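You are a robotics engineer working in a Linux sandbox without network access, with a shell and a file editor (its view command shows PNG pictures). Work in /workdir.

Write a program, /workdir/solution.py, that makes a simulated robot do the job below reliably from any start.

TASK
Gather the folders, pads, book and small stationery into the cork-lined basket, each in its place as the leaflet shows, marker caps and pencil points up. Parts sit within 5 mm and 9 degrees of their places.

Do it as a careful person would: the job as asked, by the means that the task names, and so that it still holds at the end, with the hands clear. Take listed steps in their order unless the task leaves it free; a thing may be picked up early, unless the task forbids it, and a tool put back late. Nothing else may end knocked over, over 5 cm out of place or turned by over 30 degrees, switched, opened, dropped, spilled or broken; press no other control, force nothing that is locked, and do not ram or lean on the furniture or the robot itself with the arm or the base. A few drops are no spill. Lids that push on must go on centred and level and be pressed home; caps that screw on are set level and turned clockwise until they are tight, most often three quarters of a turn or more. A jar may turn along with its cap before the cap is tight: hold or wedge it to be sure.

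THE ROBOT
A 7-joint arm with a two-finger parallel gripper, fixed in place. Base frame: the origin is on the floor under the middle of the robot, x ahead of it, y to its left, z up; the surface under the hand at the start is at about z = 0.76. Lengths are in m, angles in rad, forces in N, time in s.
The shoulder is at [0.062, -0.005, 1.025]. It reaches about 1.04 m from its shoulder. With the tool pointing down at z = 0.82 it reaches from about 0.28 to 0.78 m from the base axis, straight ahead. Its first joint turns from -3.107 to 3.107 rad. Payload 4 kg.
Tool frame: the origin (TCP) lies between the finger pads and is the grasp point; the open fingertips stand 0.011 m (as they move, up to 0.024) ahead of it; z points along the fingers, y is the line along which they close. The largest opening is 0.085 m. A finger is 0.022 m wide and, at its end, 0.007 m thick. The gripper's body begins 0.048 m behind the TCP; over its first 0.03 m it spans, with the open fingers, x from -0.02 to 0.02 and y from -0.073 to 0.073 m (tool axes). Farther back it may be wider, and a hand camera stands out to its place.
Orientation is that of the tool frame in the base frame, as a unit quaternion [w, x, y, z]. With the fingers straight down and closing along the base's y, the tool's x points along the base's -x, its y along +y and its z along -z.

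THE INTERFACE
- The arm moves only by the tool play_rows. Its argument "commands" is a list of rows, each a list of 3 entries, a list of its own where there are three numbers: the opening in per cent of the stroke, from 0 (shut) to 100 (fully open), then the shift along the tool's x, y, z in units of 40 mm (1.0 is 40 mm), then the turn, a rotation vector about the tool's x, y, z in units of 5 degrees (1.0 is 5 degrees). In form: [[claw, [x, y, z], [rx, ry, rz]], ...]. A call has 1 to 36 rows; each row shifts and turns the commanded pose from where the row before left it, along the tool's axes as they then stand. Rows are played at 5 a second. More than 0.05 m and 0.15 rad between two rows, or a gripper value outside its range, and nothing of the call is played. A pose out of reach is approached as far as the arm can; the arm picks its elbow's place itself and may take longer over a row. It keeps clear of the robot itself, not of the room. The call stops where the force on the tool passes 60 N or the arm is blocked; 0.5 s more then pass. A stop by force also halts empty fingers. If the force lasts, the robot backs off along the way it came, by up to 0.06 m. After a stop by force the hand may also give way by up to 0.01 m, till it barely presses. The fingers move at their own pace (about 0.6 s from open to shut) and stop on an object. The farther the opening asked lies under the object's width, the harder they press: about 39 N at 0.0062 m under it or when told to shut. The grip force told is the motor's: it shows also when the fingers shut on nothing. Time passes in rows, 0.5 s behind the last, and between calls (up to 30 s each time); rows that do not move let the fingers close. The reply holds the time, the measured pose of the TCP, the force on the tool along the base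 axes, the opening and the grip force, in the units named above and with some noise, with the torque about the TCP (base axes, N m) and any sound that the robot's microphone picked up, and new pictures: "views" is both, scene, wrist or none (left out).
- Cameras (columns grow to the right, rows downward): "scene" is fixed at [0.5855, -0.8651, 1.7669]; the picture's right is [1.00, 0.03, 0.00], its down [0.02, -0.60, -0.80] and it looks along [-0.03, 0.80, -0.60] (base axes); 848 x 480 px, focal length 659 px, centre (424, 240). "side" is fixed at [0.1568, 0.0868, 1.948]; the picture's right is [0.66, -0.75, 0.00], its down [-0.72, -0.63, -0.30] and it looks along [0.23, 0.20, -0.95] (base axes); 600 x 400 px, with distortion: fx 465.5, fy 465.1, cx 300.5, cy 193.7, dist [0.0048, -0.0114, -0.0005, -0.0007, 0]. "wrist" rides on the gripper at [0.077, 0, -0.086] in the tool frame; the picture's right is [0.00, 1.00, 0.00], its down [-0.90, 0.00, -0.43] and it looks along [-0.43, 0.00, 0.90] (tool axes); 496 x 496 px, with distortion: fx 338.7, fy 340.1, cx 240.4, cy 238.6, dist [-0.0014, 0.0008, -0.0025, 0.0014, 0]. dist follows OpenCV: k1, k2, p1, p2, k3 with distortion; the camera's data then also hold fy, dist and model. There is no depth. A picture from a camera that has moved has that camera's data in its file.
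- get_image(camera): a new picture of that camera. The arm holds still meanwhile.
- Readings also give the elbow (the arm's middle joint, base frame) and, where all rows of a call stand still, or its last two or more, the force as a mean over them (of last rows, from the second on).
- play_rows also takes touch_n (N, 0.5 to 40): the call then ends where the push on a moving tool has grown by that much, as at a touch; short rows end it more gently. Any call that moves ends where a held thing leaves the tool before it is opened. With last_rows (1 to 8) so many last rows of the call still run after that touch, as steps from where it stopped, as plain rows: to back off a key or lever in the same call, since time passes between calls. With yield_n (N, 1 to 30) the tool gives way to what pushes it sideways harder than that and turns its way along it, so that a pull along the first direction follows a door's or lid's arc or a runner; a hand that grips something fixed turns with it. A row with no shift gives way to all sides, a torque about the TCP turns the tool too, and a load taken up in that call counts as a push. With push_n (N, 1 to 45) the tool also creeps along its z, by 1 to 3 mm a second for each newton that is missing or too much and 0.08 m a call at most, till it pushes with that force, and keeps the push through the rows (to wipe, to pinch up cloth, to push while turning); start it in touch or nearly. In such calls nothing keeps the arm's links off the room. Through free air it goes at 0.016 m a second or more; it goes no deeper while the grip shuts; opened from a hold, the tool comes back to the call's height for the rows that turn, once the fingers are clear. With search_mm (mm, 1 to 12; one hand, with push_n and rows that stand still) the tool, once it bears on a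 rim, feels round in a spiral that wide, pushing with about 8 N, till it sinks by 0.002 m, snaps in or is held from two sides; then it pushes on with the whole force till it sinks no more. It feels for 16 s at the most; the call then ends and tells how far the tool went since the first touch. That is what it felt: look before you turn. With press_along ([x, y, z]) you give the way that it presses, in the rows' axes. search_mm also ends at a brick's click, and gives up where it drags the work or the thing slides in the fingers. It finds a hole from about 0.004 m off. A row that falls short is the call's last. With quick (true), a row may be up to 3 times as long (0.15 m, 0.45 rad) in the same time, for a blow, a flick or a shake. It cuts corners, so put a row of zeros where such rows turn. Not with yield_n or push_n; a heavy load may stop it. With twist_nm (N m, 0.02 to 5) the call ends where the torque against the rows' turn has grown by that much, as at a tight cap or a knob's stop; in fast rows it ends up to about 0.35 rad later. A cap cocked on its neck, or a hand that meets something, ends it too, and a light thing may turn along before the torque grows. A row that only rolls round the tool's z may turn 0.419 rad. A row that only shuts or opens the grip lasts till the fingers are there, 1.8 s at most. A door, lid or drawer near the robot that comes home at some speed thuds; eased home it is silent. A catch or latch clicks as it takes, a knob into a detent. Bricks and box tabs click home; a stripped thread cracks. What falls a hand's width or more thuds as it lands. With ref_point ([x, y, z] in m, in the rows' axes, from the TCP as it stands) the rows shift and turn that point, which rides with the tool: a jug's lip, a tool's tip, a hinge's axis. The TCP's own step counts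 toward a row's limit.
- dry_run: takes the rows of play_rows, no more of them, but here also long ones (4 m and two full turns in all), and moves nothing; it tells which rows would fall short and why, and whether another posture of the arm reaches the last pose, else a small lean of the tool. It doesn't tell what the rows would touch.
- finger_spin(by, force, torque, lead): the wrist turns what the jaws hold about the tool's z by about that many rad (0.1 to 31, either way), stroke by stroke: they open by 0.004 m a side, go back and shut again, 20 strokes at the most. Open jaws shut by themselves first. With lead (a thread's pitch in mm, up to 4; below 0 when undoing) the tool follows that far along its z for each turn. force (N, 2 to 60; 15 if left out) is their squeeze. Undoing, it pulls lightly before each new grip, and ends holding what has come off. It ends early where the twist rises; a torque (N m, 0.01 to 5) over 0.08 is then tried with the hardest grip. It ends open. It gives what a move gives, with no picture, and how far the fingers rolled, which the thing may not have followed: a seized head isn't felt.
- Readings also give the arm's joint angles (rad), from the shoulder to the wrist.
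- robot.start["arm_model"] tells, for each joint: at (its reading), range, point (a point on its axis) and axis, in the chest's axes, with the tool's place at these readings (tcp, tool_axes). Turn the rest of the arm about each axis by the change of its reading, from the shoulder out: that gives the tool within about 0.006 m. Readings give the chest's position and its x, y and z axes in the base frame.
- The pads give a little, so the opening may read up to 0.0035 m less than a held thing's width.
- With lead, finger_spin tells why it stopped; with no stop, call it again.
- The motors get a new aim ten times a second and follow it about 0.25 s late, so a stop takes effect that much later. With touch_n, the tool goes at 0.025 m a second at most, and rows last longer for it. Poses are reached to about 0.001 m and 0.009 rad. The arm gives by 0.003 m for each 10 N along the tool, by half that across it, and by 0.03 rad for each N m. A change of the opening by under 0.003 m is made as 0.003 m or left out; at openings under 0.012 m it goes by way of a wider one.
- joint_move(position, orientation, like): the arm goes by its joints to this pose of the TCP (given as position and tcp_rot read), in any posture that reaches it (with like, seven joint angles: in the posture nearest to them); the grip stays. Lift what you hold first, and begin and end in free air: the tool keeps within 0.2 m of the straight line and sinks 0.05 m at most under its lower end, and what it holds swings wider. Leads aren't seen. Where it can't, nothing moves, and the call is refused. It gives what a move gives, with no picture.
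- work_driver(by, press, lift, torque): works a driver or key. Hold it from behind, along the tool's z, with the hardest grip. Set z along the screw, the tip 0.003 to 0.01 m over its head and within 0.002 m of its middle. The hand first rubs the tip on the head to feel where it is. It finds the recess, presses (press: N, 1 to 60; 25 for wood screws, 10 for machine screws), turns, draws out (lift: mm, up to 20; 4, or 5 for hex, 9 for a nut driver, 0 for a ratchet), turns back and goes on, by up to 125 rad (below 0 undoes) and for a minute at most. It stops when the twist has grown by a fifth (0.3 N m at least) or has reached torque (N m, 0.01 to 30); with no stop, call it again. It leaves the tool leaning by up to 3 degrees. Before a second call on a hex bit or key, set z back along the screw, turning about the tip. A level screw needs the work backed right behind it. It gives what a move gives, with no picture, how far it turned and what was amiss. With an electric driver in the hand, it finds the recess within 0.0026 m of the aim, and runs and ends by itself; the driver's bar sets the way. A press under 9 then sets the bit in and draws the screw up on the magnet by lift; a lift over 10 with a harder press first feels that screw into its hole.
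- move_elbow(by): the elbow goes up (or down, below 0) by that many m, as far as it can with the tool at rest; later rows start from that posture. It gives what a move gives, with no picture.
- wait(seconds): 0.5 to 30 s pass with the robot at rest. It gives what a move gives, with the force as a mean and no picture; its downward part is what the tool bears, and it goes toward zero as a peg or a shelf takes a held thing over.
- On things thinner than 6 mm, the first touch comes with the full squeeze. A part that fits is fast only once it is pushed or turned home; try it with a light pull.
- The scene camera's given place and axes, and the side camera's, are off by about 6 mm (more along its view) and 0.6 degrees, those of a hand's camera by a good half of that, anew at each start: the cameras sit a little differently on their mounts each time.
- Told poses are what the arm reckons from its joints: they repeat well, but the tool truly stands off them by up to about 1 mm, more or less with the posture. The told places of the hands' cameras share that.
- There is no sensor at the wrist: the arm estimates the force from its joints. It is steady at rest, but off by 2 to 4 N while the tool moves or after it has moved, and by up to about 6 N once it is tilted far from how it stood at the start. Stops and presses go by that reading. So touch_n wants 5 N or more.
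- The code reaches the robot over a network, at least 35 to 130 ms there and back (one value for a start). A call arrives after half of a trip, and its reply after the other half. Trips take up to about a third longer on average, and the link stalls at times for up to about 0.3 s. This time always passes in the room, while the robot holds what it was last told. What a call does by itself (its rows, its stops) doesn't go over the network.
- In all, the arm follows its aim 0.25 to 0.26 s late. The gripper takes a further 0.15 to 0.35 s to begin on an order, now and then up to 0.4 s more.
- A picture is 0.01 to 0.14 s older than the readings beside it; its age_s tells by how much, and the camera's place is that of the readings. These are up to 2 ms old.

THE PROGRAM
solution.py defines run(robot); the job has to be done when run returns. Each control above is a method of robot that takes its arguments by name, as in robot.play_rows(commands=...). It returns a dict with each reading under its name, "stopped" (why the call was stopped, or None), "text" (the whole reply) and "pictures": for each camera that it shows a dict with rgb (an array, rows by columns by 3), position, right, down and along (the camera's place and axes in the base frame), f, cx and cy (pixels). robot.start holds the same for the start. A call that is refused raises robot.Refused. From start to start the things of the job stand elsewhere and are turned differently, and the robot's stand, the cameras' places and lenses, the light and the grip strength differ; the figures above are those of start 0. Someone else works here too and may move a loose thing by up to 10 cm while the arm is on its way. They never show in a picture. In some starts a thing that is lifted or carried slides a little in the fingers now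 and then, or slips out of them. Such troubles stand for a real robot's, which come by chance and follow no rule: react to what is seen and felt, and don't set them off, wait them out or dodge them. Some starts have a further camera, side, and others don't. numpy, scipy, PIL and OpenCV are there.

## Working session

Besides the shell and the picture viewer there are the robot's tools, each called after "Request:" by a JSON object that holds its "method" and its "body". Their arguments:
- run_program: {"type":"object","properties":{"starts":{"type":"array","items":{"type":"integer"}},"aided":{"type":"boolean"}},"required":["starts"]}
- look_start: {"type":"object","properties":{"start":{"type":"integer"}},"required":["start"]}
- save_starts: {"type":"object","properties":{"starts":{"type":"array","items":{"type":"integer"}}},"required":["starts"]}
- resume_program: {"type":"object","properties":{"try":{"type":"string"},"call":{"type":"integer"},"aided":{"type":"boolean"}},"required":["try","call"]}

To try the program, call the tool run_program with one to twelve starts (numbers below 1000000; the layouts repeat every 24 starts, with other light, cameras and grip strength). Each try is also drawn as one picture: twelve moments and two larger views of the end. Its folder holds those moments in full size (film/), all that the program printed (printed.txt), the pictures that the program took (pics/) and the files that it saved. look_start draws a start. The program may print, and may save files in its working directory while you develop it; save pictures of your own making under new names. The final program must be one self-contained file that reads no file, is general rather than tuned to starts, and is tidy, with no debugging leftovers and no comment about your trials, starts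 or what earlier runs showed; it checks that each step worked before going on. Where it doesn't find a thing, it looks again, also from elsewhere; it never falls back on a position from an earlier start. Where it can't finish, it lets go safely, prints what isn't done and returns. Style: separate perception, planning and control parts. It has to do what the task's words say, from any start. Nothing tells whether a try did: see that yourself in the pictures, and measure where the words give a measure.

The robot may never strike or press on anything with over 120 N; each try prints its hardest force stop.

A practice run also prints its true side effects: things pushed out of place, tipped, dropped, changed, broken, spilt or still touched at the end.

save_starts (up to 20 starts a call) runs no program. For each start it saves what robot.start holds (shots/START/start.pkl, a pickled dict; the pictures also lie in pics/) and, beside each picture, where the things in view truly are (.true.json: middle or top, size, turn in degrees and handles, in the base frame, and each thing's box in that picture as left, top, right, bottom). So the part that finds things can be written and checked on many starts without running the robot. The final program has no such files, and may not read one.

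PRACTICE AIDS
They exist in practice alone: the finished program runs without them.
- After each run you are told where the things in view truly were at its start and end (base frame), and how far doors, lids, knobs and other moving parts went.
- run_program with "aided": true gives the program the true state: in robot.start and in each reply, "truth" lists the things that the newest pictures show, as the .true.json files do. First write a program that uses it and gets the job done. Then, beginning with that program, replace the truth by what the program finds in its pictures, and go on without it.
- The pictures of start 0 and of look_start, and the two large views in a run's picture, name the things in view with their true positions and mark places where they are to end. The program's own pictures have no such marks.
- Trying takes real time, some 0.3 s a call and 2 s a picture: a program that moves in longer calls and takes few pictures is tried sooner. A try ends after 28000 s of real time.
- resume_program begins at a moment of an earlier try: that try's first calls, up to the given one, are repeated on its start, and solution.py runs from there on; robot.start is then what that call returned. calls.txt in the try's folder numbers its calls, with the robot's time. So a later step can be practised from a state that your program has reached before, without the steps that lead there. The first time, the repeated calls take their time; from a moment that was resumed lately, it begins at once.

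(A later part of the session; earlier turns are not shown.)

```bash
cd /workdir && cat dev/src/c1_shapes.py dev/src/c2_things.py
```

```text
# ======================================================================================
# Shapes and colours
# ======================================================================================


@dataclass
class Colour:
    hue: tuple
    saturation: tuple
    value: tuple

    def likeness(self, hsv):
        def band(x, limits, softness):
            return np.clip(1 + np.minimum(x - limits[0], limits[1] - x) / softness, 0, 1)

        middle = np.mean(self.hue)
        hue = (hsv[..., 0] - middle + 180) % 360 - 180 + middle
        return band(hue, self.hue, 6) * band(hsv[..., 1], self.saturation, 0.1) * band(hsv[..., 2], self.value, 0.1)


COLOURS = {
    "red": Colour((-12, 8), (0.52, 1), (0.2, 2)),
    "orange": Colour((22, 31), (0.7, 1), (0.5, 2)),
    "bright orange": Colour((22, 31), (0.68, 1), (0.8, 2)),
    "manila": Colour((38, 47), (0.45, 0.75), (0.25, 2)),
    "yellow": Colour((46, 58), (0.64, 1), (0.2, 2)),
    "green": Colour((115, 150), (0.35, 1), (0.2, 2)),
    "teal": Colour((158, 186), (0.42, 1), (0.15, 2)),
    "sky": Colour((198, 213), (0.5, 1), (0.18, 2)),
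    "blue": Colour((213, 232), (0.47, 0.85), (0.26, 2)),
    "purple": Colour((275, 315), (0.35, 1), (0.1, 0.8)),
    "pink": Colour((320, 355), (0.24, 0.48), (0.4, 2)),
    "eraser": Colour((-2, 12), (0.36, 0.56), (0.5, 2)),
    "wood": Colour((33, 44), (0.3, 0.5), (0.6, 2)),
    "white": Colour((0, 360), (0, 0.22), (0.55, 2)),
    "paper": Colour((0, 360), (0, 0.16), (0.42, 2)),
    "card": Colour((50, 170), (0, 0.36), (0.3, 2)),
    "grey": Colour((0, 360), (0, 0.15), (0.3, 0.8)),
    "black": Colour((0, 360), (0, 1), (0, 0.17)),
}
CORK_RGB = np.array([172.0, 132.0, 83.0])
RELIEF = "relief"  # in place of a colour: brighter than what lies beside it


@dataclass
class Outline:
    """Points on edges, with the edge's direction, the way out of the thing and the colour inside."""

    points: np.ndarray
    tangents: np.ndarray
    normals: np.ndarray
    colours: np.ndarray

    @staticmethod
    def joined(outlines):
        return Outline(*(np.concatenate(column) for column in zip(*(vars(o).values() for o in outlines))))

    def only(self, chosen):
        return Outline(*(column[chosen] for column in vars(self).values()))

    def at(self, frame):
        axes = frame[:3, :3].T
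        return Outline(carry(frame, self.points), self.tangents @ axes, self.normals @ axes, self.colours)


class Piece:
    """A convex piece of one colour, given by its corners in millimetres."""

    def __init__(self, colour, corners):
        hull = ConvexHull(np.asarray(corners, float) * MM)
        self.colour = colour
        self.corners = hull.points[hull.vertices]
        self.planes = hull.equations
        edges = [
            (face, other, *np.delete(hull.simplices[face], k))
            for face, neighbours in enumerate(hull.neighbors)
            for k, other in enumerate(neighbours)
            if face < other and self.planes[face, :3] @ self.planes[other, :3] < 1 - 1e-9
        ]
        self.faces, self.ends = np.array(edges)[:, :2], hull.points[np.array(edges)[:, 2:]]

    def silhouette(self, eye, spacing):
        facing = self.planes[:, :3] @ eye + self.planes[:, 3] > 0
        ends = self.ends[facing[self.faces[:, 0]] != facing[self.faces[:, 1]]]
        counts = np.maximum(1, np.round(np.linalg.norm(ends[:, 1] - ends[:, 0], axis=1) / spacing)).astype(int)
        shares = np.concatenate([(np.arange(n) + 0.5) / n for n in counts])[:, None]
        a, b = np.repeat(ends, counts, axis=0).transpose(1, 0, 2)
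        normals = unit(np.cross(b - a, a - eye))
        normals *= np.sign(np.sum(normals * (a - self.corners.mean(0)), axis=1))[:, None]
        return Outline(a + shares * (b - a), unit(b - a), normals, np.full(len(a), self.colour, object))

    def crossed(self, eye, points, reach):
        """Which rays from the eye meet the piece within the given share of the way to their point."""
        rate = (points - eye) @ self.planes[:, :3].T
        rate[np.abs(rate) < 1e-12] = 1e-12
        share = -(self.planes[:, :3] @ eye + self.planes[:, 3]) / rate
        enter, leave = np.where(rate < 0, share, 0).max(1), np.where(rate > 0, share, np.inf).min(1)
        return (enter < leave) & (enter < reach)


def block(colour, x, y, z, bevel=0.0):
    """A block between limits; a single number is a width about the middle."""
    limits = np.array([(-side / 2, side / 2) if np.isscalar(side) else side for side in (x, y, z)], float)
    size = limits[:, 1] - limits[:, 0]
    return Piece(colour, np.vstack([box_corners(size - 2 * bevel * (1 - axis), limits.mean(1)) for axis in np.eye(3)]))


def rod(colour, *rings):
    """A round piece along z, by the height and diameter of its rings."""
    angles = np.arange(16) * np.pi / 8
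    return Piece(colour, [(d / 2 * np.cos(a), d / 2 * np.sin(a), z) for z, d in rings for a in angles])


class Shape:
    """How a thing looks: convex pieces in its own frame."""

    def __init__(self, *pieces):
        self.pieces = pieces

    def outline(self, eye, spacing):
        parts = []
        for piece in self.pieces:
            outline = piece.silhouette(eye, spacing)
            beside = outline.points + 0.3 * MM * outline.normals
            hidden = np.zeros(len(beside), bool)
            for other in self.pieces:
                if other is not piece:
                    hidden |= other.crossed(eye, beside, np.inf if other.colour == piece.colour else 0.99)
            parts.append(outline.only(~hidden))
        return Outline.joined(parts)


class Assembly:
    """Shapes that keep their places to each other."""

    def __init__(self, members):
        self.members = list(members)

    def outline(self, eye, spacing):
        return Outline.joined(shape.outline(carry(inverse(at), eye), spacing).at(at) for shape, at in self.members)


class Pattern:
    """Flat rectangles and circles, darker inside than the surface round them, or the other way round."""

    def __init__(self, rectangles, circles=(), borders=()):
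        self.rectangles, self.circles, self.borders = list(rectangles), list(circles), list(borders)

    def outline(self, eye, spacing):
        points, normals = [], []
        for sign, (*centre, width, height) in [(-1, r) for r in self.rectangles] + [(1, r) for r in self.borders]:
            for along, across, length, breadth in ((X, Y, width, height), (Y, X, height, width)):
                count = max(2, int(length / spacing))
                for side, share in itertools.product((-1, 1), np.linspace(-1, 1, count)):
                    points.append(np.r_[centre, 0] + along * share * (length / 2 - 3 * MM) + across * side * breadth / 2)
                    normals.append(sign * side * across)
        for *centre, diameter in self.circles:
            for angle in np.arange(12) * np.pi / 6:
                normals.append(-np.array([np.cos(angle), np.sin(angle), 0]))
                points.append(np.r_[centre, 0] - normals[-1] * diameter / 2)
        normals = np.array(normals)
        return Outline(np.array(points), np.cross(normals, Z), normals, np.full(len(normals), RELIEF, object))


# ======================================================================================
# The things of the job
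# ======================================================================================

TABLE = 0.76
CORK_TOP = TABLE + 0.0565
CORK = np.array([0, 0, 332.1, 241.6]) * MM


@dataclass(eq=False)
class Part:
    """A thing that goes into the basket.

    Its frame has the origin under its foot, x along its width, y away from its front and z up, as it stands
    in the basket. The basket's frame lies in the middle of the cork's top: x to the right, y to the back.
    """

    name: str
    size: np.ndarray
    shape: Shape
    mouth: np.ndarray  # middle, then width and breadth, or diameter
    depth: float
    kind: str
    home: np.ndarray = None  # where it stands in the rack or lies on the pen rest
    turns: int = 1  # in how many turns about z it looks the same
    bodies: list = field(default_factory=list)

    def __post_init__(self):
        self.size, self.mouth, self.depth = np.array(self.size) * MM, np.array(self.mouth) * MM, self.depth * MM
        self.bodies = self.bodies or [Box(pose(Z * self.size[2] / 2), self.size)]
        for body in self.bodies:
            body.name = self.name

    @property
    def seat(self):
        return pose((*self.mouth[:2], -self.depth))


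def in_rack(x, y, lean=0.0):
    return pose(np.array([x, y, 5]) * MM, rot(X * -lean * DEG))


def on_rest(place, length, height):
    """Pens lie side by side along the rest's y, pointing along its x."""
    return pose(np.array([-length / 2, place, height]) * MM, rot(Y * 90 * DEG))


def folder(name, colour, v, y):
    shape = Shape(block(colour, 305, 6, (0, 225)))
    return Part(name, (305, 6, 225), shape, (0, v, 311.5, 9), 48.5, "flat", in_rack(0, y, 2))


def pad(name, colour, size, mouth, home, depth=48.5):
    width, thickness, height = size
    top = block("white", width, thickness, (height - 0.2, height))
    cover = block(colour, width, (-thickness / 2 - 0.1, -thickness / 2), (0, height - 0.1))
    return Part(name, size, Shape(top, cover), mouth, depth, "flat", in_rack(*home))


def marker(colour, u, place):
    shape = Shape(rod(colour, (0, 12), (2.5, 15), (12, 16.2)), rod("white", (12, 16.2), (96.3, 16.2)),
                  rod(colour, (96.3, 16.4), (130, 16.4), (134, 15), (136, 12)))
    return Part(f"{colour} marker", (16, 16, 136), shape, (u, -45.8, 18.9), 38.5, "pen", on_rest(place, 136, 23), 0)


def pencil(name, u, place):
    shape = Shape(rod("eraser", (0, 5), (1, 6), (5, 6)), rod("green", (18.3, 7), (156.5, 7)),
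                  rod("wood", (156.5, 6.6), (170, 1.6)))
    return Part(name, (7.4, 7.4, 175), shape, (u, -7.8, 10.9), 43.5, "pen", on_rest(place, 175, 19), 0)


def stapler(colour, length, u, width):
    end = length / 2
    profile = [(-end, 11, 0), (-end, 11, 4), (end - 3, 11, 0), (end - 3, 11, 4), (1 - end, 8.2, 19.5),
               (-0.69 * end, 10.9, 22.5), (0.22 * end, 7.5, 28.5), (0.81 * end, 6.1, 29.8), (end - 0.5, 6.9, 24),
               (end - 7.3, 11, 23.5), (end, 6.2, 14.6)]
    shape = Shape(Piece(colour, [(x, side * y, z) for x, y, z in profile for side in (-1, 1)]))
    return Part(f"{colour} stapler", (length, 22, 29), shape, (u, -50.6, width, 26.3), 9.5, "small")


def charger(colour, u):
    shape = Shape(block(colour, 37.8, 23.6, (0, 42.5), bevel=1.7))
    bodies = [Box.spanning((-0.019, 0.019), (-0.012, 0.012), (0, 0.042)),
              Box.spanning((-0.012, 0.012), (-0.002, 0.002), (0.042, 0.061))]
    return Part(f"{colour} charger", (38, 24, 42), shape, (u, -94.7, 42.1, 28.1), 14.5, "small", turns=2, bodies=bodies)


def battery_pack():
    shape = Shape(block("card", 75, (7.5, 8.3), (0, 110), bevel=0.3))
    bodies = [Box.spanning((-0.0375, 0.0375), (0.0075, 0.0085), (0, 0.11)),
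              Box.spanning((-0.031, 0.031), (-0.0085, 0.0075), (0, 0.055))]
    return Part("battery pack", (75, 17, 110), shape, (12.1, -6.8, 79.8, 20.7), 28.5, "pack", in_rack(-90, -130),
                bodies=bodies)


def glue_stick():
    shape = Shape(rod("black", (0, 20.6), (11.4, 20.6)), rod("orange", (11.4, 21.3), (84.5, 21.3), (85.5, 19.3)))
    return Part("glue stick", (21, 21, 85.5), shape, (135.1, -91.8, 23.8), 28.5, "small", turns=0)


STEPS = [  # in the leaflet's order
    folder("manila folder", "manila", 103.2, -4),
    folder("payroll folder", "teal", 78.2, 38),
    pad("blue steno pad", "sky", (146, 8, 214), (80, 52.2, 151.6, 11.5), (-80, -87.5)),
    pad("yellow steno pad", "yellow", (146, 8, 214), (-80, 52.2, 151.6, 11.5), (80, -46)),
    pad("black notebook", "black", (142, 8, 195), (80, 25.2, 147.7, 11.6), (-80, -46)),
    pad("red notebook", "red", (142, 8, 195), (-80, 25.2, 147.7, 11.6), (79.3, -88.3)),
    battery_pack(),
    pad("book", "purple", (110, 16, 175), (-97.9, -6.8, 115.7, 19.7), (59.5, -129.7), 43.5),
    pencil("left pencil", 98.1, 40),
    pencil("right pencil", 138.1, -40),
    marker("red", 68.1, 0),
    marker("green", 105.1, -80),
    marker("blue", 142.1, 80),
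    stapler("yellow", 66, -7.8, 71.2),
    stapler("red", 92, -107.7, 97.3),
    charger("teal", -79.8),
    charger("grey", -134.8),
    glue_stick(),
    Part("pink cube", (45, 45, 41.6), Shape(block("pink", 45, 45, (0, 41.6))), (66.1, -88.7, 49, 49), 14.5, "small", turns=4),
    Part("staple box", (60, 20, 38), Shape(block("blue", 60, 20, (0, 38))), (-11.8, -94.6, 64.2, 24), 14.5, "small",
         turns=2),
]
BASKET = Pattern([p.mouth for p in STEPS if len(p.mouth) == 4], [p.mouth for p in STEPS if len(p.mouth) == 3], [CORK])

RACKED = [part for part in STEPS if part.kind in ("flat", "pack")]
PENS = [part for part in STEPS if part.kind == "pen"]
LEAFLET_LEAN = turn(X * -30 * DEG)
LEAFLET = Assembly([(Shape(block("paper", 420, (0, 1), (0, 300))), LEAFLET_LEAN)])


def solid(name, x, y, z):
    return Box.spanning(*np.array([x, y, z]) * MM, name)


FIXTURES = {
    "basket": [solid("cork", (-178, 178), (-133, 133), (-56, 0))]
    + [solid("rim", (-181, 181), (side * 123, side * 136), (-56, 4)) for side in (-1, 1)]
    + [solid("rim", (side * 168, side * 181), (-136, 136), (-56, 4)) for side in (-1, 1)],
    "rack": [solid("rack", (-168, 168), (-157, 67), (0, 35))],
    "pen rest": [solid("pen rest", (-46, 46), (-102, 102), (0, 6))]
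    + [solid("rail", (side * 36, side * 45), (-102, 102), (0, 24)) for side in (-1, 1)],
    "leaflet": [solid("leaflet", (-215, 215), (-5, 10), (0, 305)).at(LEAFLET_LEAN),
                solid("leaflet", (-215, 215), (150, 260), (0, 250))],
}
```

```bash
cd /workdir && cat dev/src/d1_views.py dev/src/d2_fits.py dev/src/d3_scene.py
```

```text
# ======================================================================================
# Perception: pictures, outlines and fits
# ======================================================================================


class View:
    """One picture of the wrist camera, with what the hand hides in it."""

    def __init__(self, picture, opening, mount_error=np.eye(4), gains=(1, 1, 1)):
        axes = np.array([picture["right"], picture["down"], picture["along"]]).T
        self.told = pose(picture["position"], Rotation.from_matrix(axes).as_matrix())
        self.tool = self.told @ inverse(CAMERA_MOUNT)
        self.focal = np.array([picture["f"], picture.get("fy", picture["f"])])
        self.centre = np.array([picture["cx"], picture["cy"]])
        self.distortion = np.array(picture.get("dist", np.zeros(5)), float)
        self.raw = np.asarray(picture["rgb"], np.float32)
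        self.opening = opening
        self.adjust(mount_error, gains)

    def adjust(self, mount_error, gains):
        """Takes in what is known of the camera's mount and of its colour cast."""
        self.frame = self.told @ mount_error
        self.eye = self.frame[:3, 3]
        self.rgb = self.raw * np.float32(gains)
        self.maps = {}
        self.free = np.zeros(self.raw.shape[:2], np.uint8)
        self.free[3:-3, 3:-3] = 1
        for box in hand_boxes(self.opening)[:13]:
            pixels = self.project(box.grown(1.2 * MM).at(self.tool).corners())
            cv2.fillConvexPoly(self.free, cv2.convexHull(np.round(pixels).astype(np.int32)), 0)

    def project(self, points):
        """Pixels of points; those behind the camera fall far outside."""
        local = carry(inverse(self.frame), points)
        depth = np.maximum(local[..., 2], 0.1 * np.hypot(local[..., 0], local[..., 1]) + 1e-9)
        x, y = local[..., 0] / depth, local[..., 1] / depth
        square = x * x + y * y
        k1, k2, p1, p2 = np.multiply.outer(self.distortion[:4], square < 2)
        gain = 1 + square * (k1 + square * k2)
        bent = np.stack([x * gain + 2 * p1 * x * y + p2 * (square + 2 * x * x),
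                         y * gain + 2 * p2 * x * y + p1 * (square + 2 * y * y)], axis=-1)
        return bent * self.focal + self.centre

    def rays(self, pixels):
        """Rays of pixels in the camera's frame, at unit depth."""
        matrix = np.array([[self.focal[0], 0, self.centre[0]], [0, self.focal[1], self.centre[1]], [0, 0, 1]])
        flat = cv2.undistortPoints(np.reshape(pixels, (-1, 1, 2)).astype(float), matrix, self.distortion)
        return np.c_[flat.reshape(-1, 2), np.ones(len(flat))]

    def sample(self, image, pixels, smooth=cv2.INTER_LINEAR):
        """An image's values at pixels (an array of rows of them); zero outside."""
        pixels = np.asarray(pixels, np.float32)
        return cv2.remap(image, pixels[..., 0], pixels[..., 1], smooth)

    def shows(self, pixels):
        return self.sample(self.free, pixels[None], cv2.INTER_NEAREST)[0] > 0

    def likeness(self, colour):
        """How well each pixel agrees with a colour, from 0 to 1."""
        if colour == RELIEF and colour not in self.maps:
            light = np.log(cv2.GaussianBlur(self.rgb, (0, 0), 0.8).sum(2) + 40)
            self.maps[colour] = np.clip((light - cv2.GaussianBlur(light, (0, 0), 10)) / 0.15, -1, 1)
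        if colour not in self.maps:
            if "hsv" not in self.maps:
                self.maps["hsv"] = cv2.cvtColor(cv2.GaussianBlur(self.rgb, (0, 0), 0.7) / 255, cv2.COLOR_RGB2HSV)
            self.maps[colour] = COLOURS[colour].likeness(self.maps["hsv"]).astype(np.float32)
        return self.maps[colour]


@dataclass
class Sighting:
    """Edges of a shape as one view shows them: for each point, the line that it must lie on."""

    view: View
    points: np.ndarray
    lines: np.ndarray
    weights: np.ndarray
    expected: int

    def misses(self, frame, camera=None):
        """How far, in pixels, the points lie off their lines when the shape is at that pose."""
        local = carry(inverse(self.view.frame if camera is None else camera) @ frame, self.points)
        return self.view.focal[0] * np.sum(self.lines * local, axis=1) / local[:, 2]


def visible_outline(view, shape, frame, hiders):
    eye = carry(inverse(frame), view.eye)
    spacing = np.clip(5 * np.linalg.norm(eye - Z * 0.05) / view.focal[0], 2 * MM, 6 * MM)
    outline = shape.outline(eye, spacing)
    seen = outline.at(frame)
    pixels = view.project(seen.points)
    share = np.linalg.norm(view.project(seen.points + spacing * seen.tangents) - pixels, axis=1) / 3.5
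    keep = view.shows(pixels) & (np.diff(np.floor(np.r_[0, np.cumsum(np.minimum(share, 1))] + 0.5)) > 0)
    for box in hiders:
        keep &= ~box.blocks(view.eye, seen.points + 1 * MM * seen.normals)
    return outline.only(keep)


def find_edges(view, shape, frame, reach, hiders=(), leniency=0.0):
    """Searches across the shape's outline, up to so many pixels, for where the picture has its edges.

    The leniency is what an edge counts that has not the expected colour inside.
    """
    outline = visible_outline(view, shape, frame, hiders)
    if len(outline.points) < 3:
        return Sighting(view, np.zeros((0, 3)), np.zeros((0, 3)), np.zeros(0), 0)
    seen = outline.at(frame)
    pixels = view.project(seen.points)
    along = unit(view.project(seen.points + 1e-4 * seen.tangents) - pixels)
    across = np.c_[along[:, 1], -along[:, 0]]
    across *= np.sign(np.sum((view.project(seen.points + 1e-4 * seen.normals) - pixels) * across, axis=1))[:, None]

    steps = np.arange(-np.ceil(reach) - 3, np.ceil(reach) + 3.01, 0.5)
    track = pixels[:, None] + across[:, None] * steps[:, None]
    profile = np.mean([view.sample(view.rgb, track + k * along[:, None], cv2.INTER_CUBIC) for k in (-1, 0, 1)], axis=0)
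    fall = profile[:, 4:-6] - profile[:, 6:-4]
    change = np.linalg.norm(fall, axis=2)
    fitting = np.ones((len(pixels), len(steps) - 12))
    for colour in set(outline.colours):
        rows = outline.colours == colour
        if colour == RELIEF:
            change[rows] = np.maximum(fall[rows].sum(2), 0) / np.sqrt(3)
        else:
            like = view.sample(view.likeness(colour), track[rows])
            inside = np.maximum(np.maximum(like[:, 1:-11], like[:, 3:-9]), like[:, 5:-7])
            fitting[rows] = np.maximum(inside, leniency) * (1 - 0.7 * np.minimum(like[:, 9:-3], like[:, 11:-1]))
    before, here, after = change[:, :-2], change[:, 1:-1], change[:, 2:]
    offsets = steps[6:-6] + 0.25 * (before - after) / np.minimum(before - 2 * here + after, -1e-6)
    clear = view.sample(view.free, track[:, 6:-6], cv2.INTER_NEAREST) > 0
    merit = ((here >= before) & (here > after) & (here > 5) & clear) * fitting * here / (here + 10)
    best = np.arange(len(pixels)), np.argmax(merit * np.exp(-0.4 * (steps[6:-6] / reach) ** 2), axis=1)
    good = merit[best] > 0.1
    if not good.any():
        return Sighting(view, np.zeros((0, 3)), np.zeros((0, 3)), np.zeros(0), len(good))
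    found = (pixels + across * offsets[best][:, None])[good]
    lines = np.cross(view.rays(found), view.rays(found + along[good]))
    lines /= np.linalg.norm(lines[:, :2], axis=1, keepdims=True)
    return Sighting(view, outline.points[good], lines, np.minimum(2 * merit[best][good], 1), len(good))


@dataclass
class Fit:
    frame: np.ndarray
    support: float  # the share of the outline in sight that lies on edges of the picture
    count: int  # how many points of the outline were in sight
    spread: np.ndarray  # how uncertain the six freedoms still are

    def holds(self, support=0.55, count=15):
        return self.support >= support and self.count >= count


def solve_robustly(misses, weights, freedom, tolerance, step):
    """Gauss-Newton on pixel misses, against a prior of zero with the given spreads."""
    freedom = np.asarray(freedom, float)
    weights = weights * min(1, 60 / max(weights.sum(), 1)) / 0.5**2
    for round_ in range(6):
        now = misses(step)
        slopes = np.array([misses(step + 1e-6 * axis) - now for axis in np.eye(len(step))]).T / 1e-6
        trust = weights / (1 + (now / (tolerance * max(1, 3 - round_))) ** 2) ** 2
        normal = slopes.T @ (slopes * trust[:, None]) + np.diag(freedom**-2)
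        step = step - np.linalg.solve(normal, slopes.T @ (trust * now) + step / freedom**2)
    return step, np.sqrt(np.diag(np.linalg.inv(normal)))


def fit_shape(shape, guess, views, freedom, hiders=(), reaches=(8, 4, 2), pivot=np.eye(4), leniency=0.0):
    """Moves a shape from its guessed pose until its outline lies on the edges of the views.

    The freedom gives the spreads of shift and turn along the axes of the pivot, a pose in the shape's frame.
    """
    frame, back = guess, inverse(pivot)
    for reach in reaches:
        sightings = [find_edges(view, shape, frame, reach, hiders, leniency) for view in views]
        offset = back @ inverse(guess) @ frame @ pivot
        start = np.r_[offset[:3, 3], rotvec(offset)]

        def misses(step):
            return np.concatenate([s.misses(guess @ pivot @ twist(step) @ back) for s in sightings])

        weights = np.concatenate([s.weights for s in sightings])
        step, spread = solve_robustly(misses, weights, freedom, max(0.7, reach / 4), start)
        frame = guess @ pivot @ twist(step) @ back
    count = sum(s.expected for s in sightings)
    return Fit(frame, np.sum(weights * np.exp(-0.5 * (misses(step) / 1.0) ** 2)) / max(count, 1), count, spread)


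def scan(views, marks, centre, reach, yaws, step=3 * MM, keep=3):
    """The best upright poses, within reach of a centre, for marks: (colour, weight, points in the thing's frame)."""
    radius = max(np.linalg.norm(points[:, :2], axis=1).max() for _, _, points in marks)
    cells, border = int(reach / step), int(radius / step) + 2
    ticks = np.arange(-cells - border, cells + border + 1) * step
    grid = np.stack(np.meshgrid(centre[0] + ticks, centre[1] + ticks, indexing="ij"), axis=-1)
    layers = {}

    def layer(colour, level):
        if (colour, level) not in layers:
            points = np.dstack([grid, np.full(grid.shape[:2], centre[2] + level * 4 * MM)])
            total, seen = 0, 0
            for view in views:
                pixels = view.project(points)
                free = view.sample(view.free, pixels, cv2.INTER_NEAREST).astype(np.float32)
                total, seen = total + free * view.sample(view.likeness(colour), pixels), seen + free
            layers[colour, level] = total / (seen + 0.3)
        return layers[colour, level]

    size = 2 * cells + 1
    scores = np.zeros((len(yaws), size, size), np.float32)
    for score, yaw in zip(scores, yaws):
        for colour, weight, points in marks:
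            places = np.round(points @ rot(Z * yaw).T / [step, step, 4 * MM]).astype(int) + [border, border, 0]
            part = np.zeros_like(score)
            for i, j, level in places:
                part += layer(colour, level)[i:i + size, j:j + size]
            score += weight / len(points) * part
    best = []
    for _ in range(keep):
        k, i, j = np.unravel_index(np.argmax(scores), scores.shape)
        best.append((float(scores[k, i, j]), upright(*grid[i + border, j + border], centre[2], yaws[k])))
        alike = np.abs(wrap(np.asarray(yaws) - yaws[k])) < 30 * DEG
        scores[alike, max(0, i - 4):i + 5, max(0, j - 4):j + 5] = -np.inf
    return best


# ======================================================================================
# Perception: where the things are
# ======================================================================================

ON_TABLE = (0.01, 0.01, 1e-4, 1e-4, 1e-4, 0.15)
ALL_ROUND = np.arange(0, 360, 2) * DEG


class Scene:
    """What is known of the things' poses, by fixture name or by part."""

    def __init__(self):
        self.at = {}
        self.placed = set()

    def seat(self, part):
        return self.at["basket"] @ part.seat

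    def move(self, thing, frame):
        """Notes a thing's new pose; what stands in it goes along."""
        for part in [part for part in STEPS if self.holder(part) == thing]:
            self.at[part] = frame @ inverse(self.at[thing]) @ self.at[part]
        self.at[thing] = frame

    def holder(self, part):
        """The fixture in which the part stands, if any."""
        if part in self.placed:
            return "basket"
        fixture = "pen rest" if part.kind == "pen" else "rack"
        if part.home is not None and part in self.at and fixture in self.at:
            middle = Z * part.size[2] / 2
            if np.linalg.norm(carry(self.at[part], middle) - carry(self.at[fixture] @ part.home, middle)) < 0.03:
                return fixture
        return None

    def boxes(self, without=()):
        found = []
        for thing, frame in self.at.items():
            if thing not in without:
                found += [box.at(frame) for box in (FIXTURES[thing] if isinstance(thing, str) else thing.bodies)]
        return found

    def hiders(self, without=()):
        """The boxes that may hide a thing from the camera."""
        return [box for box in self.boxes(without) if box.name != "rail"]


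def points_inside(piece):
    corners = piece.corners[np.linspace(0, len(piece.corners) - 1, 12).astype(int)]
    middle = piece.corners.mean(0)
    return np.vstack([middle + share * (corners - middle) for share in (0.3, 0.7)])


def points_round(low, high, height, count=6):
    """Points on a level rectangle."""
    xs, ys = np.linspace(low[0], high[0], count), np.linspace(low[1], high[1], count)
    return np.array([(x, y, height) for x in xs for y in ys if x in xs[[0, -1]] or y in ys[[0, -1]]])


def best_fit(shape, guesses, views, freedom, hiders=lambda guess: (), reaches=(8, 4, 2)):
    fits = [fit_shape(shape, guess, views, freedom, hiders(guess), reaches) for guess in guesses]
    return max(fits, key=lambda fit: fit.support * min(1, fit.count / 40))


def search_basket(scene, views, centre, reach, yaws=ALL_ROUND):
    """Finds the basket by the pattern of the pockets in its cork."""
    groups = Pattern(BASKET.rectangles[:6]), Pattern(BASKET.rectangles[6:]), Pattern([], BASKET.circles)
    marks = []
    for group in groups + (Pattern([], [], BASKET.borders),):
        edges = group.outline(None, 0.02)
        marks += [(RELIEF, side, edges.points - side * 4 * MM * edges.normals) for side in (1, -1)]
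    guesses = [frame for _, frame in scan(views, marks, np.r_[centre[:2], CORK_TOP], reach, yaws, keep=6)]

    def contents(guess):
        return [body.at(guess @ part.seat).grown(2 * MM) for part in scene.placed for body in part.bodies]

    return best_fit(BASKET, guesses, views, (0.01, 0.01, 0.005, 0.002, 0.002, 0.05), contents)


def calibrate(views, basket):
    """The error of the camera's mount, from views of the basket; also gives the basket's pose."""
    step = np.zeros(12)
    for reach in (10, 5, 2, 2):
        for view in views:
            view.adjust(twist(step[:6]), (1, 1, 1))
        sightings = [find_edges(view, BASKET, basket @ twist(step[6:]), reach) for view in views]

        def misses(trial):
            frame, mount = basket @ twist(trial[6:]), twist(trial[:6])
            return np.concatenate([s.misses(frame, s.view.told @ mount) for s in sightings])

        weights = np.concatenate([s.weights for s in sightings])
        freedom = [0.03] * 3 + [0.06] * 3 + [0.05, 0.05, 0.02, 0.003, 0.003, 0.1]
        step, _ = solve_robustly(misses, weights, freedom, max(0.7, reach / 4), step)
    support = np.sum(np.abs(misses(step)) < 1) / max(1, sum(s.expected for s in sightings))
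    return twist(step[:6]), Fit(basket @ twist(step[6:]), support, len(weights), np.zeros(6))


def colour_gains(views, basket):
    """Factors for red, green and blue that give the cork its usual colour."""
    edges = Pattern(BASKET.rectangles).outline(None, 0.01)
    cork = carry(basket, edges.points - 4 * MM * edges.normals)
    samples = []
    for view in views:
        pixels = view.project(cork)
        samples.append(view.sample(view.raw, pixels[None])[0][view.shows(pixels)])
    return CORK_RGB / np.median(np.vstack(samples), axis=0)


def search_holder(fixture, parts, views, centre, reach, yaws):
    """Finds the rack or the pen rest by the parts that are still in it."""
    marks = []
    for part in parts:
        for piece in part.shape.pieces:
            inside = points_inside(piece)
            if fixture == "rack":
                inside[:, 2] = np.maximum(inside[:, 2], part.size[2] - (0.03 if piece.colour != "white" else 0))
            inside = carry(part.home, inside)
            beside = np.vstack([inside[::2] + Y * 0.016, inside[1::2] - Y * 0.016])
            marks += [(piece.colour, 1, inside), (piece.colour, -0.7, beside)]
    guesses = [frame for _, frame in scan(views, marks, np.r_[centre[:2], TABLE], reach, yaws, keep=4)]

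    def members(guess):
        bodies = [body.grown(-0.4 * MM).at(guess @ part.home) for part in parts for body in part.bodies]
        return bodies + [FIXTURES["rack"][0].at(guess)] if fixture == "rack" else []

    return best_fit(Assembly((part.shape, part.home) for part in parts), guesses, views, ON_TABLE, members)


def search_leaflet(views, centre, reach, yaws):
    def border(inset):
        sheet = points_round((-0.21 + inset, inset), (0.21 - inset, 0.3 - inset), 0, 9)
        return carry(LEAFLET_LEAN, sheet[:, [0, 2, 1]])

    marks = [("paper", 1, border(6 * MM)), ("paper", -1, border(-10 * MM))]
    guesses = [frame for _, frame in scan(views, marks, np.r_[centre[:2], TABLE], reach, yaws, step=6 * MM)]
    return best_fit(LEAFLET, guesses, views, (0.02, 0.02, 0.003, 0.02, 1e-4, 0.1), reaches=(14, 8, 4, 3))


def search_part(scene, part, views, centre, reach):
    """Finds a part that stands on the table."""
    piece = max(part.shape.pieces, key=lambda p: np.ptp(p.corners, axis=0).prod())
    inside = points_inside(piece)
    low, high = piece.corners.min(0) - 7 * MM, piece.corners.max(0) + 7 * MM
    ring = points_round(low, high, part.size[2] * 0.8)
    marks = [(piece.colour, 1, inside), (piece.colour, -1, ring)]
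    if piece.colour == "orange":
        top, ring = points_round(low / 4, high / 4, part.size[2], 3), points_round(low, high, part.size[2])
        marks += [(key, sign, points) for key in ("bright orange", RELIEF) for sign, points in ((1, top), (-1, ring))]
    yaws = np.arange(0, 360 / max(part.turns, 2), 10) * DEG if part.turns else [0.0]
    others = Boxes(scene.boxes(without=[part]))
    guesses = []
    for _, frame in scan(views, marks, np.r_[centre[:2], TABLE], reach, yaws, keep=8):
        if len(guesses) < 4 and Boxes(part.bodies).gap_to(others, frame) > -4 * MM:
            guesses += [frame, frame @ turn(Z * np.pi)] if part.turns == 1 else [frame]
    if not guesses:
        return Fit(np.eye(4), 0, 0, np.zeros(6))
    return best_fit(part.shape, guesses, views, ON_TABLE, lambda guess: scene.hiders(without=[part]))


def track_basket(scene, view, load=()):
    """The basket's pose, if the view shows it about where it was."""
    hiders = [box.grown(1.5 * MM) for box in scene.hiders(without=["basket"])] + list(load)
    return fit_shape(BASKET, scene.at["basket"], [view], (0.004, 0.004, 0.001, 0.002, 0.002, 0.02), hiders, (6, 3, 2))


def track_part(scene, part, views):
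    """A part's pose, if the views show it about where it was."""
    play = 2 * DEG if part in RACKED or part in scene.placed else 1e-4
    freedom = (0.001 if part in RACKED else 0.005, 0.005, 0.0003, play, 1e-4, 0.1 if part.turns else 1e-4)
    if scene.at[part][2, 2] < 0.9:
        level = pose(Z * part.size[2] / 2, scene.at[part][:3, :3].T)
        return fit_shape(part.shape, scene.at[part], views, ON_TABLE, scene.hiders([part]), (14, 7, 3, 2), level, 0.3)
    return fit_shape(part.shape, scene.at[part], views, freedom, scene.hiders([part]), (14, 7, 3, 2), leniency=0.3)


def track_held(part, view, hold):
    """A held part's pose: it may have slid or turned between the pads, but it lies flat on them."""
    freedom = (0.002, 0.0005, 0.002, 0.005, 0.005 if part.kind == "flat" else 0.03, 0.005)
    return fit_shape(part.shape, view.tool @ hold, [view], freedom, (), (14, 7, 3, 2), inverse(hold), 0.3)


def facing(views, point, count=2):
    """The views that have a point nearest to their middle."""
    return sorted(views, key=lambda view: np.linalg.norm(view.project(point) - view.centre))[:count]
```

```bash
cd /workdir && cat dev/env.py dev/rec.py dev/sum.py dev/show.py dev/follow.py dev/dist.py dev/t6.py dev/build.py
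```

```text
import sys,pickle,json,time; sys.path.insert(0,'/workdir/dev')
import build; build.load_all(globals())
from geo import load,bgr,start
from mont import mont
np.set_printoptions(suppress=True,precision=4,linewidth=170)
def rec(run): return pickle.load(open(f'/workdir/runs/{run}/rec.pkl','rb'))
def campose(c): return pose(c['position'],Rotation.from_matrix(np.array([c['right'],c['down'],c['along']]).T).as_matrix())
def toolpose(o):
    w,x,y,z=o['tcp_rot'];return pose(o['position'],Rotation.from_quat([x,y,z,w]).as_matrix())
def pics(run):
    out=[];last=None
    for n,k,o in rec(run):
        if 'position' in o: last=o
        if n!='start' and 'wrist' in (o.get('pictures') or {}): out.append((o['pictures']['wrist'],last))
    return out
PART={p.name:p for p in STEPS}
def overlay(v,items,k=2,hiders=(),box=None,edges=True):
    im=cv2.resize(np.uint8(255*np.clip(v.rgb[:,:,::-1]/255,0,1)**0.8),None,fx=k,fy=k,interpolation=cv2.INTER_CUBIC)
    for sh,fr in items:
        o=visible_outline(v,sh,fr,hiders)
        if not len(o.points): continue
        for x,y in v.project(carry(fr,o.points)): cv2.circle(im,(int(round((x+.5)*k-.5)),int(round((y+.5)*k-.5))),1,(255,0,255),-1)
    if box is not None:
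        x,y=np.clip(v.project(np.array(box[0])),box[1],496-box[1]).astype(int)*k;r=box[1]*k;im=im[y-r:y+r,x-r:x+r]
    return im
def truth(run):
    t=rec(run)[0][2]['truth']; return t['things'] if isinstance(t,dict) else t
def worst(hand,boxes,tool):
    r=[(Boxes([h]).gap_to(Boxes([b]),tool),h.name,b.name) for b in boxes if Boxes(hand).gap_to(Boxes([b]),tool)<0.03 for h in hand]
    g=min(r) if r else (.03,'','');return '%.1f %s/%s'%(g[0]*1000,g[1],g[2])
def scene_upto(s,name):
    S=pickle.load(open('/workdir/dev/scenes.pkl','rb'));k=Kinematics(start(s));sc=Scene();sc.at={PART.get(n,n):f for n,f in S[s].items()};P=Planner(k,sc);P.surveyed=True
    for p in STEPS:
        if p.name==name: return k,sc,P,p
        sc.at[p]=sc.seat(p);sc.placed.add(p)
import glob,os
def rundir(r): return sorted(glob.glob(f'/workdir/runs/{r}*'))[0] if not os.path.isdir(f'/workdir/runs/{r}') else f'/workdir/runs/{r}'
class Run:
    def __init__(s,r):
        s.d=rundir(r);s.log=pickle.load(open(s.d+'/rec.pkl','rb'));s.snap=pickle.load(open(s.d+'/snap.pkl','rb'));s.marks=sorted(k for k in s.snap if isinstance(k,int))
    def state(s,n): return s.snap[max([m for m in s.marks if m<n] or s.marks[:1])]
    def part(s,n): return PART.get(s.state(n)['label'][5:])
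    def scene(s,n):
        st=s.state(n);sc=Scene();sc.at={PART.get(k,k):v for k,v in st['at'].items()};sc.placed={PART[k] for k in st['placed']};return sc
    def reading(s,n): return next(o for _,_,o in s.log[n::-1] if 'grip_width' in o)
    def picture(s,n,cam='wrist'):
        p=dict(s.log[n][2]['pictures'][cam]);p['rgb']=cv2.imdecode(p['rgb'],1);return p
    def view(s,n):
        st=s.state(n) if s.marks else dict(mount=np.eye(4),gains=(1,1,1));return View(s.picture(n),s.reading(n)['grip_width'],st['mount'],st['gains'])
    def fits(s,n): return {k[1]:v for k,v in s.snap.items() if isinstance(k,tuple) and k[0]==n}
    def shots(s): return [i for i,(n,k,o) in enumerate(s.log) if n=='get_image']
    def planner(s,n):
        P=Planner(Kinematics(s.log[0][2]),s.scene(n));P.surveyed=True;return P
def things(o):
    t=o.get('truth') or [];return t['things'] if isinstance(t,dict) else t
def nearest(o,point):
    T=things(o)
    return min(T,key=lambda t:np.linalg.norm(np.array(t['centre'])-point)) if T else None
import pickle as _pickle, time as _time, copy as _copy, traceback as _tb
_T0=_time.time();_LOG=[];_LINES=[];_SNAP={}
class Recorder:
    def __init__(s,r): s._r=r; s.start=r.start; s.Refused=r.Refused; _LOG.clear();_LINES.clear();_SNAP.clear();_LOG.append(('start',{},s.strip(r.start)))
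    def strip(s,o):
        o=dict(o)
        if o.get('pictures'): o['pictures']={k:dict(v,rgb=cv2.imencode('.png',np.asarray(v['rgb']))[1]) for k,v in o['pictures'].items()}
        return o
    def __getattr__(s,n):
        f=getattr(s._r,n)
        def g(**k):
            try: o=f(**k)
            except s.Refused as e: _LOG.append((n,k,{'refused':str(e)}));trace('REFUSED',why=str(e));raise
            _LOG.append((n,k,s.strip(o)))
            if o.get('stopped'): trace('STOP',call=n,why=o['stopped'][:70],force=np.array(o['wrist_force']))
            return o
        return g
    def save(s):
        _pickle.dump(_LOG,open('rec.pkl','wb'));_pickle.dump(_SNAP,open('snap.pkl','wb'));open('trace.txt','w').write('\n'.join(_LINES)+'\n')
def _nm(k): return k if isinstance(k,str) else k.name
def trace(label,job=None,fit=None,was=None,**kw):
    n=len(_LOG)-1;t='%4d %s'%(n,label)
    if job is not None:
        _SNAP[n]=dict(at={_nm(k):v.copy() for k,v in job.scene.at.items()},placed=[p.name for p in job.scene.placed],mount=job.pilot.mount,gains=job.pilot.gains,claw=job.arm.claw,label=label)
        t+=' t=%.0f wall %.0f cpu %.0f'%(job.arm.reading['time'],_time.time()-_T0,_time.process_time())
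    if fit is not None:
        _SNAP[(n,label)]=(fit.frame,was)
        t+=' sup %.2f n %d'%(fit.support,fit.count)
        if was is not None:
            d=inverse(was)@fit.frame;t+=' d %s r %s'%(' '.join('%.1f'%x for x in d[:3,3]*1000),' '.join('%.1f'%x for x in np.degrees(rotvec(d))))
    for k,v in kw.items(): t+=' %s %s'%(k,' '.join('%.1f'%x for x in np.ravel(v)) if isinstance(v,(float,np.ndarray)) else str(v)[:70])
    _LINES.append(t)
import sys,glob,re
# sum.py run : the unusual lines of each trace
for d in sorted(glob.glob(f'/workdir/runs/{sys.argv[1]}*'),key=lambda d:int(d.split('start')[1])):
    try: L=open(d+'/trace.txt').read().splitlines()
    except FileNotFoundError: print(d,'no trace');continue
    print('#',d.split('/')[-1],[l for l in L if '====' in l][-1:]);part='';shown=0;last=None
    for i,l in enumerate(L):
        if '====' in l: part=l.split('==== ')[1].split(' t=')[0]
        odd=any(k in l for k in ('TROUBLE','REFUSED','reach why','NOTE')) or ('STOP' in l and 'as much as' not in l) or ('insert' in l and 'True' in l)
        if odd and shown<int(sys.argv[2] if len(sys.argv)>2 else 6):
            shown+=1
            if 'TROUBLE' in l and i-1!=last: print('     ',L[i-1][:110])
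            print('  ',part,'|',re.sub(r' force \S+ \S+ \S+','',l)[:120]);last=i
from env import *
# show.py run n[:x,y,r] ... : pictures with the traced fits
R=Run(sys.argv[1]);ims=[]
for a in sys.argv[2:]:
    bare=a.endswith('b');a=a.rstrip('b')
    n=int(a.split(':')[0]);n=min(R.shots(),key=lambda m:abs(m-n));v=R.view(n);p=R.part(n)
    items=[] if bare else [(BASKET if l=='basket' else PART[l].shape if l in PART else p.shape,f[0]) for l,f in R.fits(n).items() if l in PART or l in('basket','held','track','seated')]
    if ':' in a:
        x,y,r=map(int,a.split(':')[1].split(','));k=int(np.ceil(248/r));im=overlay(v,items,k)[max(0,y-r)*k:(y+r)*k,max(0,x-r)*k:(x+r)*k];im=cv2.resize(im,(496,496),interpolation=cv2.INTER_AREA)
    else: im=overlay(v,items,1)
    im=np.ascontiguousarray(im);cv2.putText(im,str(n),(4,16),0,.6,(0,255,255),2);ims.append(im)
mont(ims,'/workdir/dev/a.png',min(3,len(ims)),1.0 if len(ims)<=6 else 0.85)
from env import *
# follow.py run from to: truth of the current part per call: in the tool frame (centre, tilt about tool y by top/foot), and against its seat
R=Run(sys.argv[1]);lo,hi=int(sys.argv[2]),int(sys.argv[3]);p=R.part(lo+1);st=R.state(lo+1);B=st['at']['basket']
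c=carry(st['at'][p.name],Z*p.size[2]/2) if p.name in st['at'] else None;rel=None
for n in range(lo,min(hi+1,len(R.log))):
    o=R.log[n][2]
    if 'position' not in o: continue
    T=toolpose(o);guess=carry(T,rel) if rel is not None else c if c is not None else T[:3,3]
    ts=[t for t in things(o) if abs(np.array(t['size'])[[0,2]]-p.size[[0,2]]).max()<.003 or p.name.endswith('charger') and t['name']=='wall charger']
    if not ts: continue
    t=min(ts,key=lambda t:np.linalg.norm(np.array(t['centre'])-guess));c=np.array(t['centre']);held=o['grip_force']>5
    r=carry(inverse(T),c);rel=r if held else None
    f=lambda v:' '.join('%.1f'%x for x in v)
    print(n,R.log[n][0][:1],'t%.1f w%.1f g%.0f z%.3f'%(o['time'],o['grip_width']*1000,o['grip_force'],T[2,3]),'| tool',f(r*1000) if held else '-','| seat',f((carry(inverse(B@p.seat),c)-Z*p.size[2]/2)*1000),'| tilt',t.get('tilt'),'F',f(o['wrist_force']),'M',' '.join('%.2f'%x for x in o['moment']),(o['stopped'] or '')[11:50])
from env import *
# disturbances seen in the truth: slides in the hand, and things that moved by themselves
for d in sorted(glob.glob(f'/workdir/runs/{sys.argv[1]}*'),key=lambda d:int(d.split('start')[1])):
    R=Run(d.split('/')[-1]);print('#',d.split('/')[-1]);prev=None;rel=None;out={}
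    for n,(c,k,o) in enumerate(R.log):
        if 'position' not in o or not things(o): continue
        T=toolpose(o);now=things(o);p=R.part(n+1);held=None
        if o['grip_force']>5 and o['grip_width']>.003 and p is not None:
            ts=[t for t in now if abs(np.array(t['size'])[[0,2]]-p.size[[0,2]]).max()<.003 or p.name.endswith('charger') and t['name']=='wall charger']
            guess=carry(T,rel if rel is not None else (0,0,.02 if p.kind!='flat' else .1))
            t=min(ts,key=lambda t:np.linalg.norm(t['centre']-guess)) if ts else None
            if t is not None and np.linalg.norm(t['centre']-guess)<.11:
                held=t;r=carry(inverse(T),t['centre'])
                if rel is None: r0=r;n0=n;rl=r;z0=T[2,3]
                if np.linalg.norm(r-rl)>.0018: out.setdefault((n0,p.name),[]).append('+%d(%s,h%.0f) x%.0f z%.0f t%s'%(n-n0,c[0],(T[2,3]-z0)*1000,*((r-r0)*1000)[[0,2]],t.get('tilt')));rl=r
                rel=r
        else: rel=None
        if prev is not None:
            for t in now:
                if t is held or len(prev)!=len(now): continue
                dd=min(np.linalg.norm(np.array(t['centre'])-u['centre']) for u in prev if u['name']==t['name']) if any(u['name']==t['name'] for u in prev) else 0
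                if dd>.008 and not (p is not None and abs(np.array(t['size'])[[0,2]]-p.size[[0,2]]).max()<.003 and pw>5) and [u['name'] for u in prev]==[u['name'] for u in now]: out.setdefault((n,'MOVED'),[]).append('%s %.0f'%(t['name'],dd*1000))
        prev=now;pw=o['grip_force']
    for k,v in list(out.items())[:14]: print('  ',k,'; '.join(v[:5]))
from env import *
S=pickle.load(open('dev/scenes.pkl','rb'))
for s in map(int,sys.argv[1:]):
    st=start(s);k=Kinematics(st);sc=Scene();sc.at={PART.get(n,n):f for n,f in S[s].items()};P=Planner(k,sc);P.surveyed=True
    tool=next(P.outlooks(sc.at['basket'][:3,3],.45));q=k.posture(tool);print('start',s)
    for p in STEPS:
        if p not in sc.at: print(p.name,'not found');continue
        t=time.time();pl=P.plans(p);t1=time.time()-t;msg='NO PLAN'
        for n,a in enumerate(pl):
            g=sc.at[p]@a.take;pre=g@pose(-Z*STAND_OFF);r1=next(P.routes(tool,q,pre,a.grasp.wide),None)
            up=shifted(g,Z*a.lift);end=sc.at['basket']@a.release@a.grasp.tool;hov=shifted(end,Z*(p.depth+HOVER))
            r2=next(P.routes(up,k.posture(up),hov,a.grasp.width,p,inverse(a.grasp.tool)),None)
            msg='NO ROUTE %s %s'%(r1 is not None,r2 is not None)
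            if r1 and r2:
                e=inverse(sc.at['basket'])@end
                msg='#%d cost %.1f (grasp %.1f) z@basket %s cam %s short %.0f lean %.0f q7 %.1f>%.1f q3 %.1f>%.1f'%(n,a.cost,a.grasp.cost,e[:3,2].round(2),(e[:3,0].round(1),'roll %.0f'%np.degrees(np.arcsin(g[2,1]))),(a.release[2,3]+p.depth)*1000,np.degrees(np.arccos(a.release[2,2])),k.posture(g)[6],k.posture(end)[6],k.posture(g)[2],k.posture(end)[2])
                tool=end@pose(-Z*RETREAT);q=P.follow([tool],k.posture(end));break
        if len(sys.argv)==2 or msg[0]=='N' or a.cost>8: print('%-16s %.1fs %.1fs %s'%(p.name,t1,time.time()-t-t1,msg))
        sc.at[p]=sc.seat(p);sc.placed.add(p)
import glob,sys,re
src=''.join(open(f).read() for f in sorted(glob.glob('/workdir/dev/src/*.py')))
devsrc=src.rstrip()+'\n\n\n'+open('/workdir/dev/rec.py').read()
def load_all(g): open('/workdir/dev/all.py','w').write(devsrc); exec(compile(devsrc,'/workdir/dev/all.py','exec'),g)
if __name__=='__main__':
    if sys.argv[1:]==['final']:
        open('/workdir/solution.py','w').write(''.join(l for l in src.splitlines(True) if not l.rstrip().endswith('#DEV')).rstrip()+'\n')
    else:
        open('/workdir/solution.py','w').write(devsrc+''.join('\n\n'+open(f).read() for f in sys.argv[1:]))
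    open('/workdir/dev/all.py','w').write(devsrc)
```

```bash
cd /workdir && python3 dev/dist.py 010 2>&1 | cut -c1-260
```

```text
# 010_start1
# 010_start2
# 010_start3
   (44, 'manila folder') +4(j,h229) x4 z-1 t8; +5(j,h241) x6 z-1 t3; +9(p,h48) x8 z-2 t3; +11(p,h50) x11 z-3 t5; +13(p,h48) x15 z-3 t7
   (69, 'payroll folder') +3(p,h248) x1 z-0 t12; +5(p,h93) x12 z65 t12; +7(p,h111) x13 z81 t12; +8(p,h175) x15 z148 t12
# 010_start4
# 010_start5
   (65, 'payroll folder') +4(j,h243) x4 z5 t3; +17(p,h50) x5 z7 t3; +26(p,h215) x6 z7 t19; +31(p,h64) x6 z6 t4; +44(p,h53) x6 z8 t4
   (174, 'yellow steno pad') +15(p,h59) x-0 z1 t0; +18(p,h57) x-2 z-0 t1; +28(p,h233) x-1 z0 t25; +33(p,h55) x-2 z-1 t1
# 010_start6
   (43, 'manila folder') +3(p,h241) x7 z4 t4; +14(p,h49) x9 z4 t4; +19(p,h56) x10 z4 t5; +20(p,h48) x10 z5 t4; +30(p,h65) x9 z4 t4
   (93, 'payroll folder') +11(j,h85) x3 z5 t2; +12(p,h66) x10 z11 t7; +14(p,h65) x11 z11 t8; +17(p,h65) x9 z11 t8; +19(p,h65) x7 z9 t6
# 010_start7
# 010_start8
   (138, 'black notebook') +4(j,h175) x3 z6 t2; +12(p,h60) x1 z6 t2; +18(p,h58) x1 z5 t2; +33(p,h64) x-1 z5 t2
# 010_start9
   (312, 'yellow stapler') +2(p,h27) x-1 z2 t9
# 010_start10
   (47, 'manila folder') +4(j,h238) x1 z1 t1
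   (66, 'payroll folder') +3(p,h248) x1 z1 t12; +7(p,h61) x2 z1 t1
   (84, 'blue steno pad') +4(j,h214) x2 z8 t1
   (105, 'yellow steno pad') +7(p,h62) x-1 z0 t1
   (123, 'black notebook') +6(p,h61) x-1 z1 t0
   (175, 'battery pack') +7(p,h61) x1 z0 t3
   (215, 'left pencil') +4(j,h220) x-2 z1 t60
   (242, 'right pencil') +5(j,h436) x-1 z1 t0
   (263, 'red marker') +5(j,h354) x-1 z1 t1
   (284, 'green marker') +6(p,h121) x-1 z1 t0
   (326, 'yellow stapler') +3(p,h131) x-1 z1 t1
   (347, 'red stapler') +4(j,h217) x-1 z-1 t9
```

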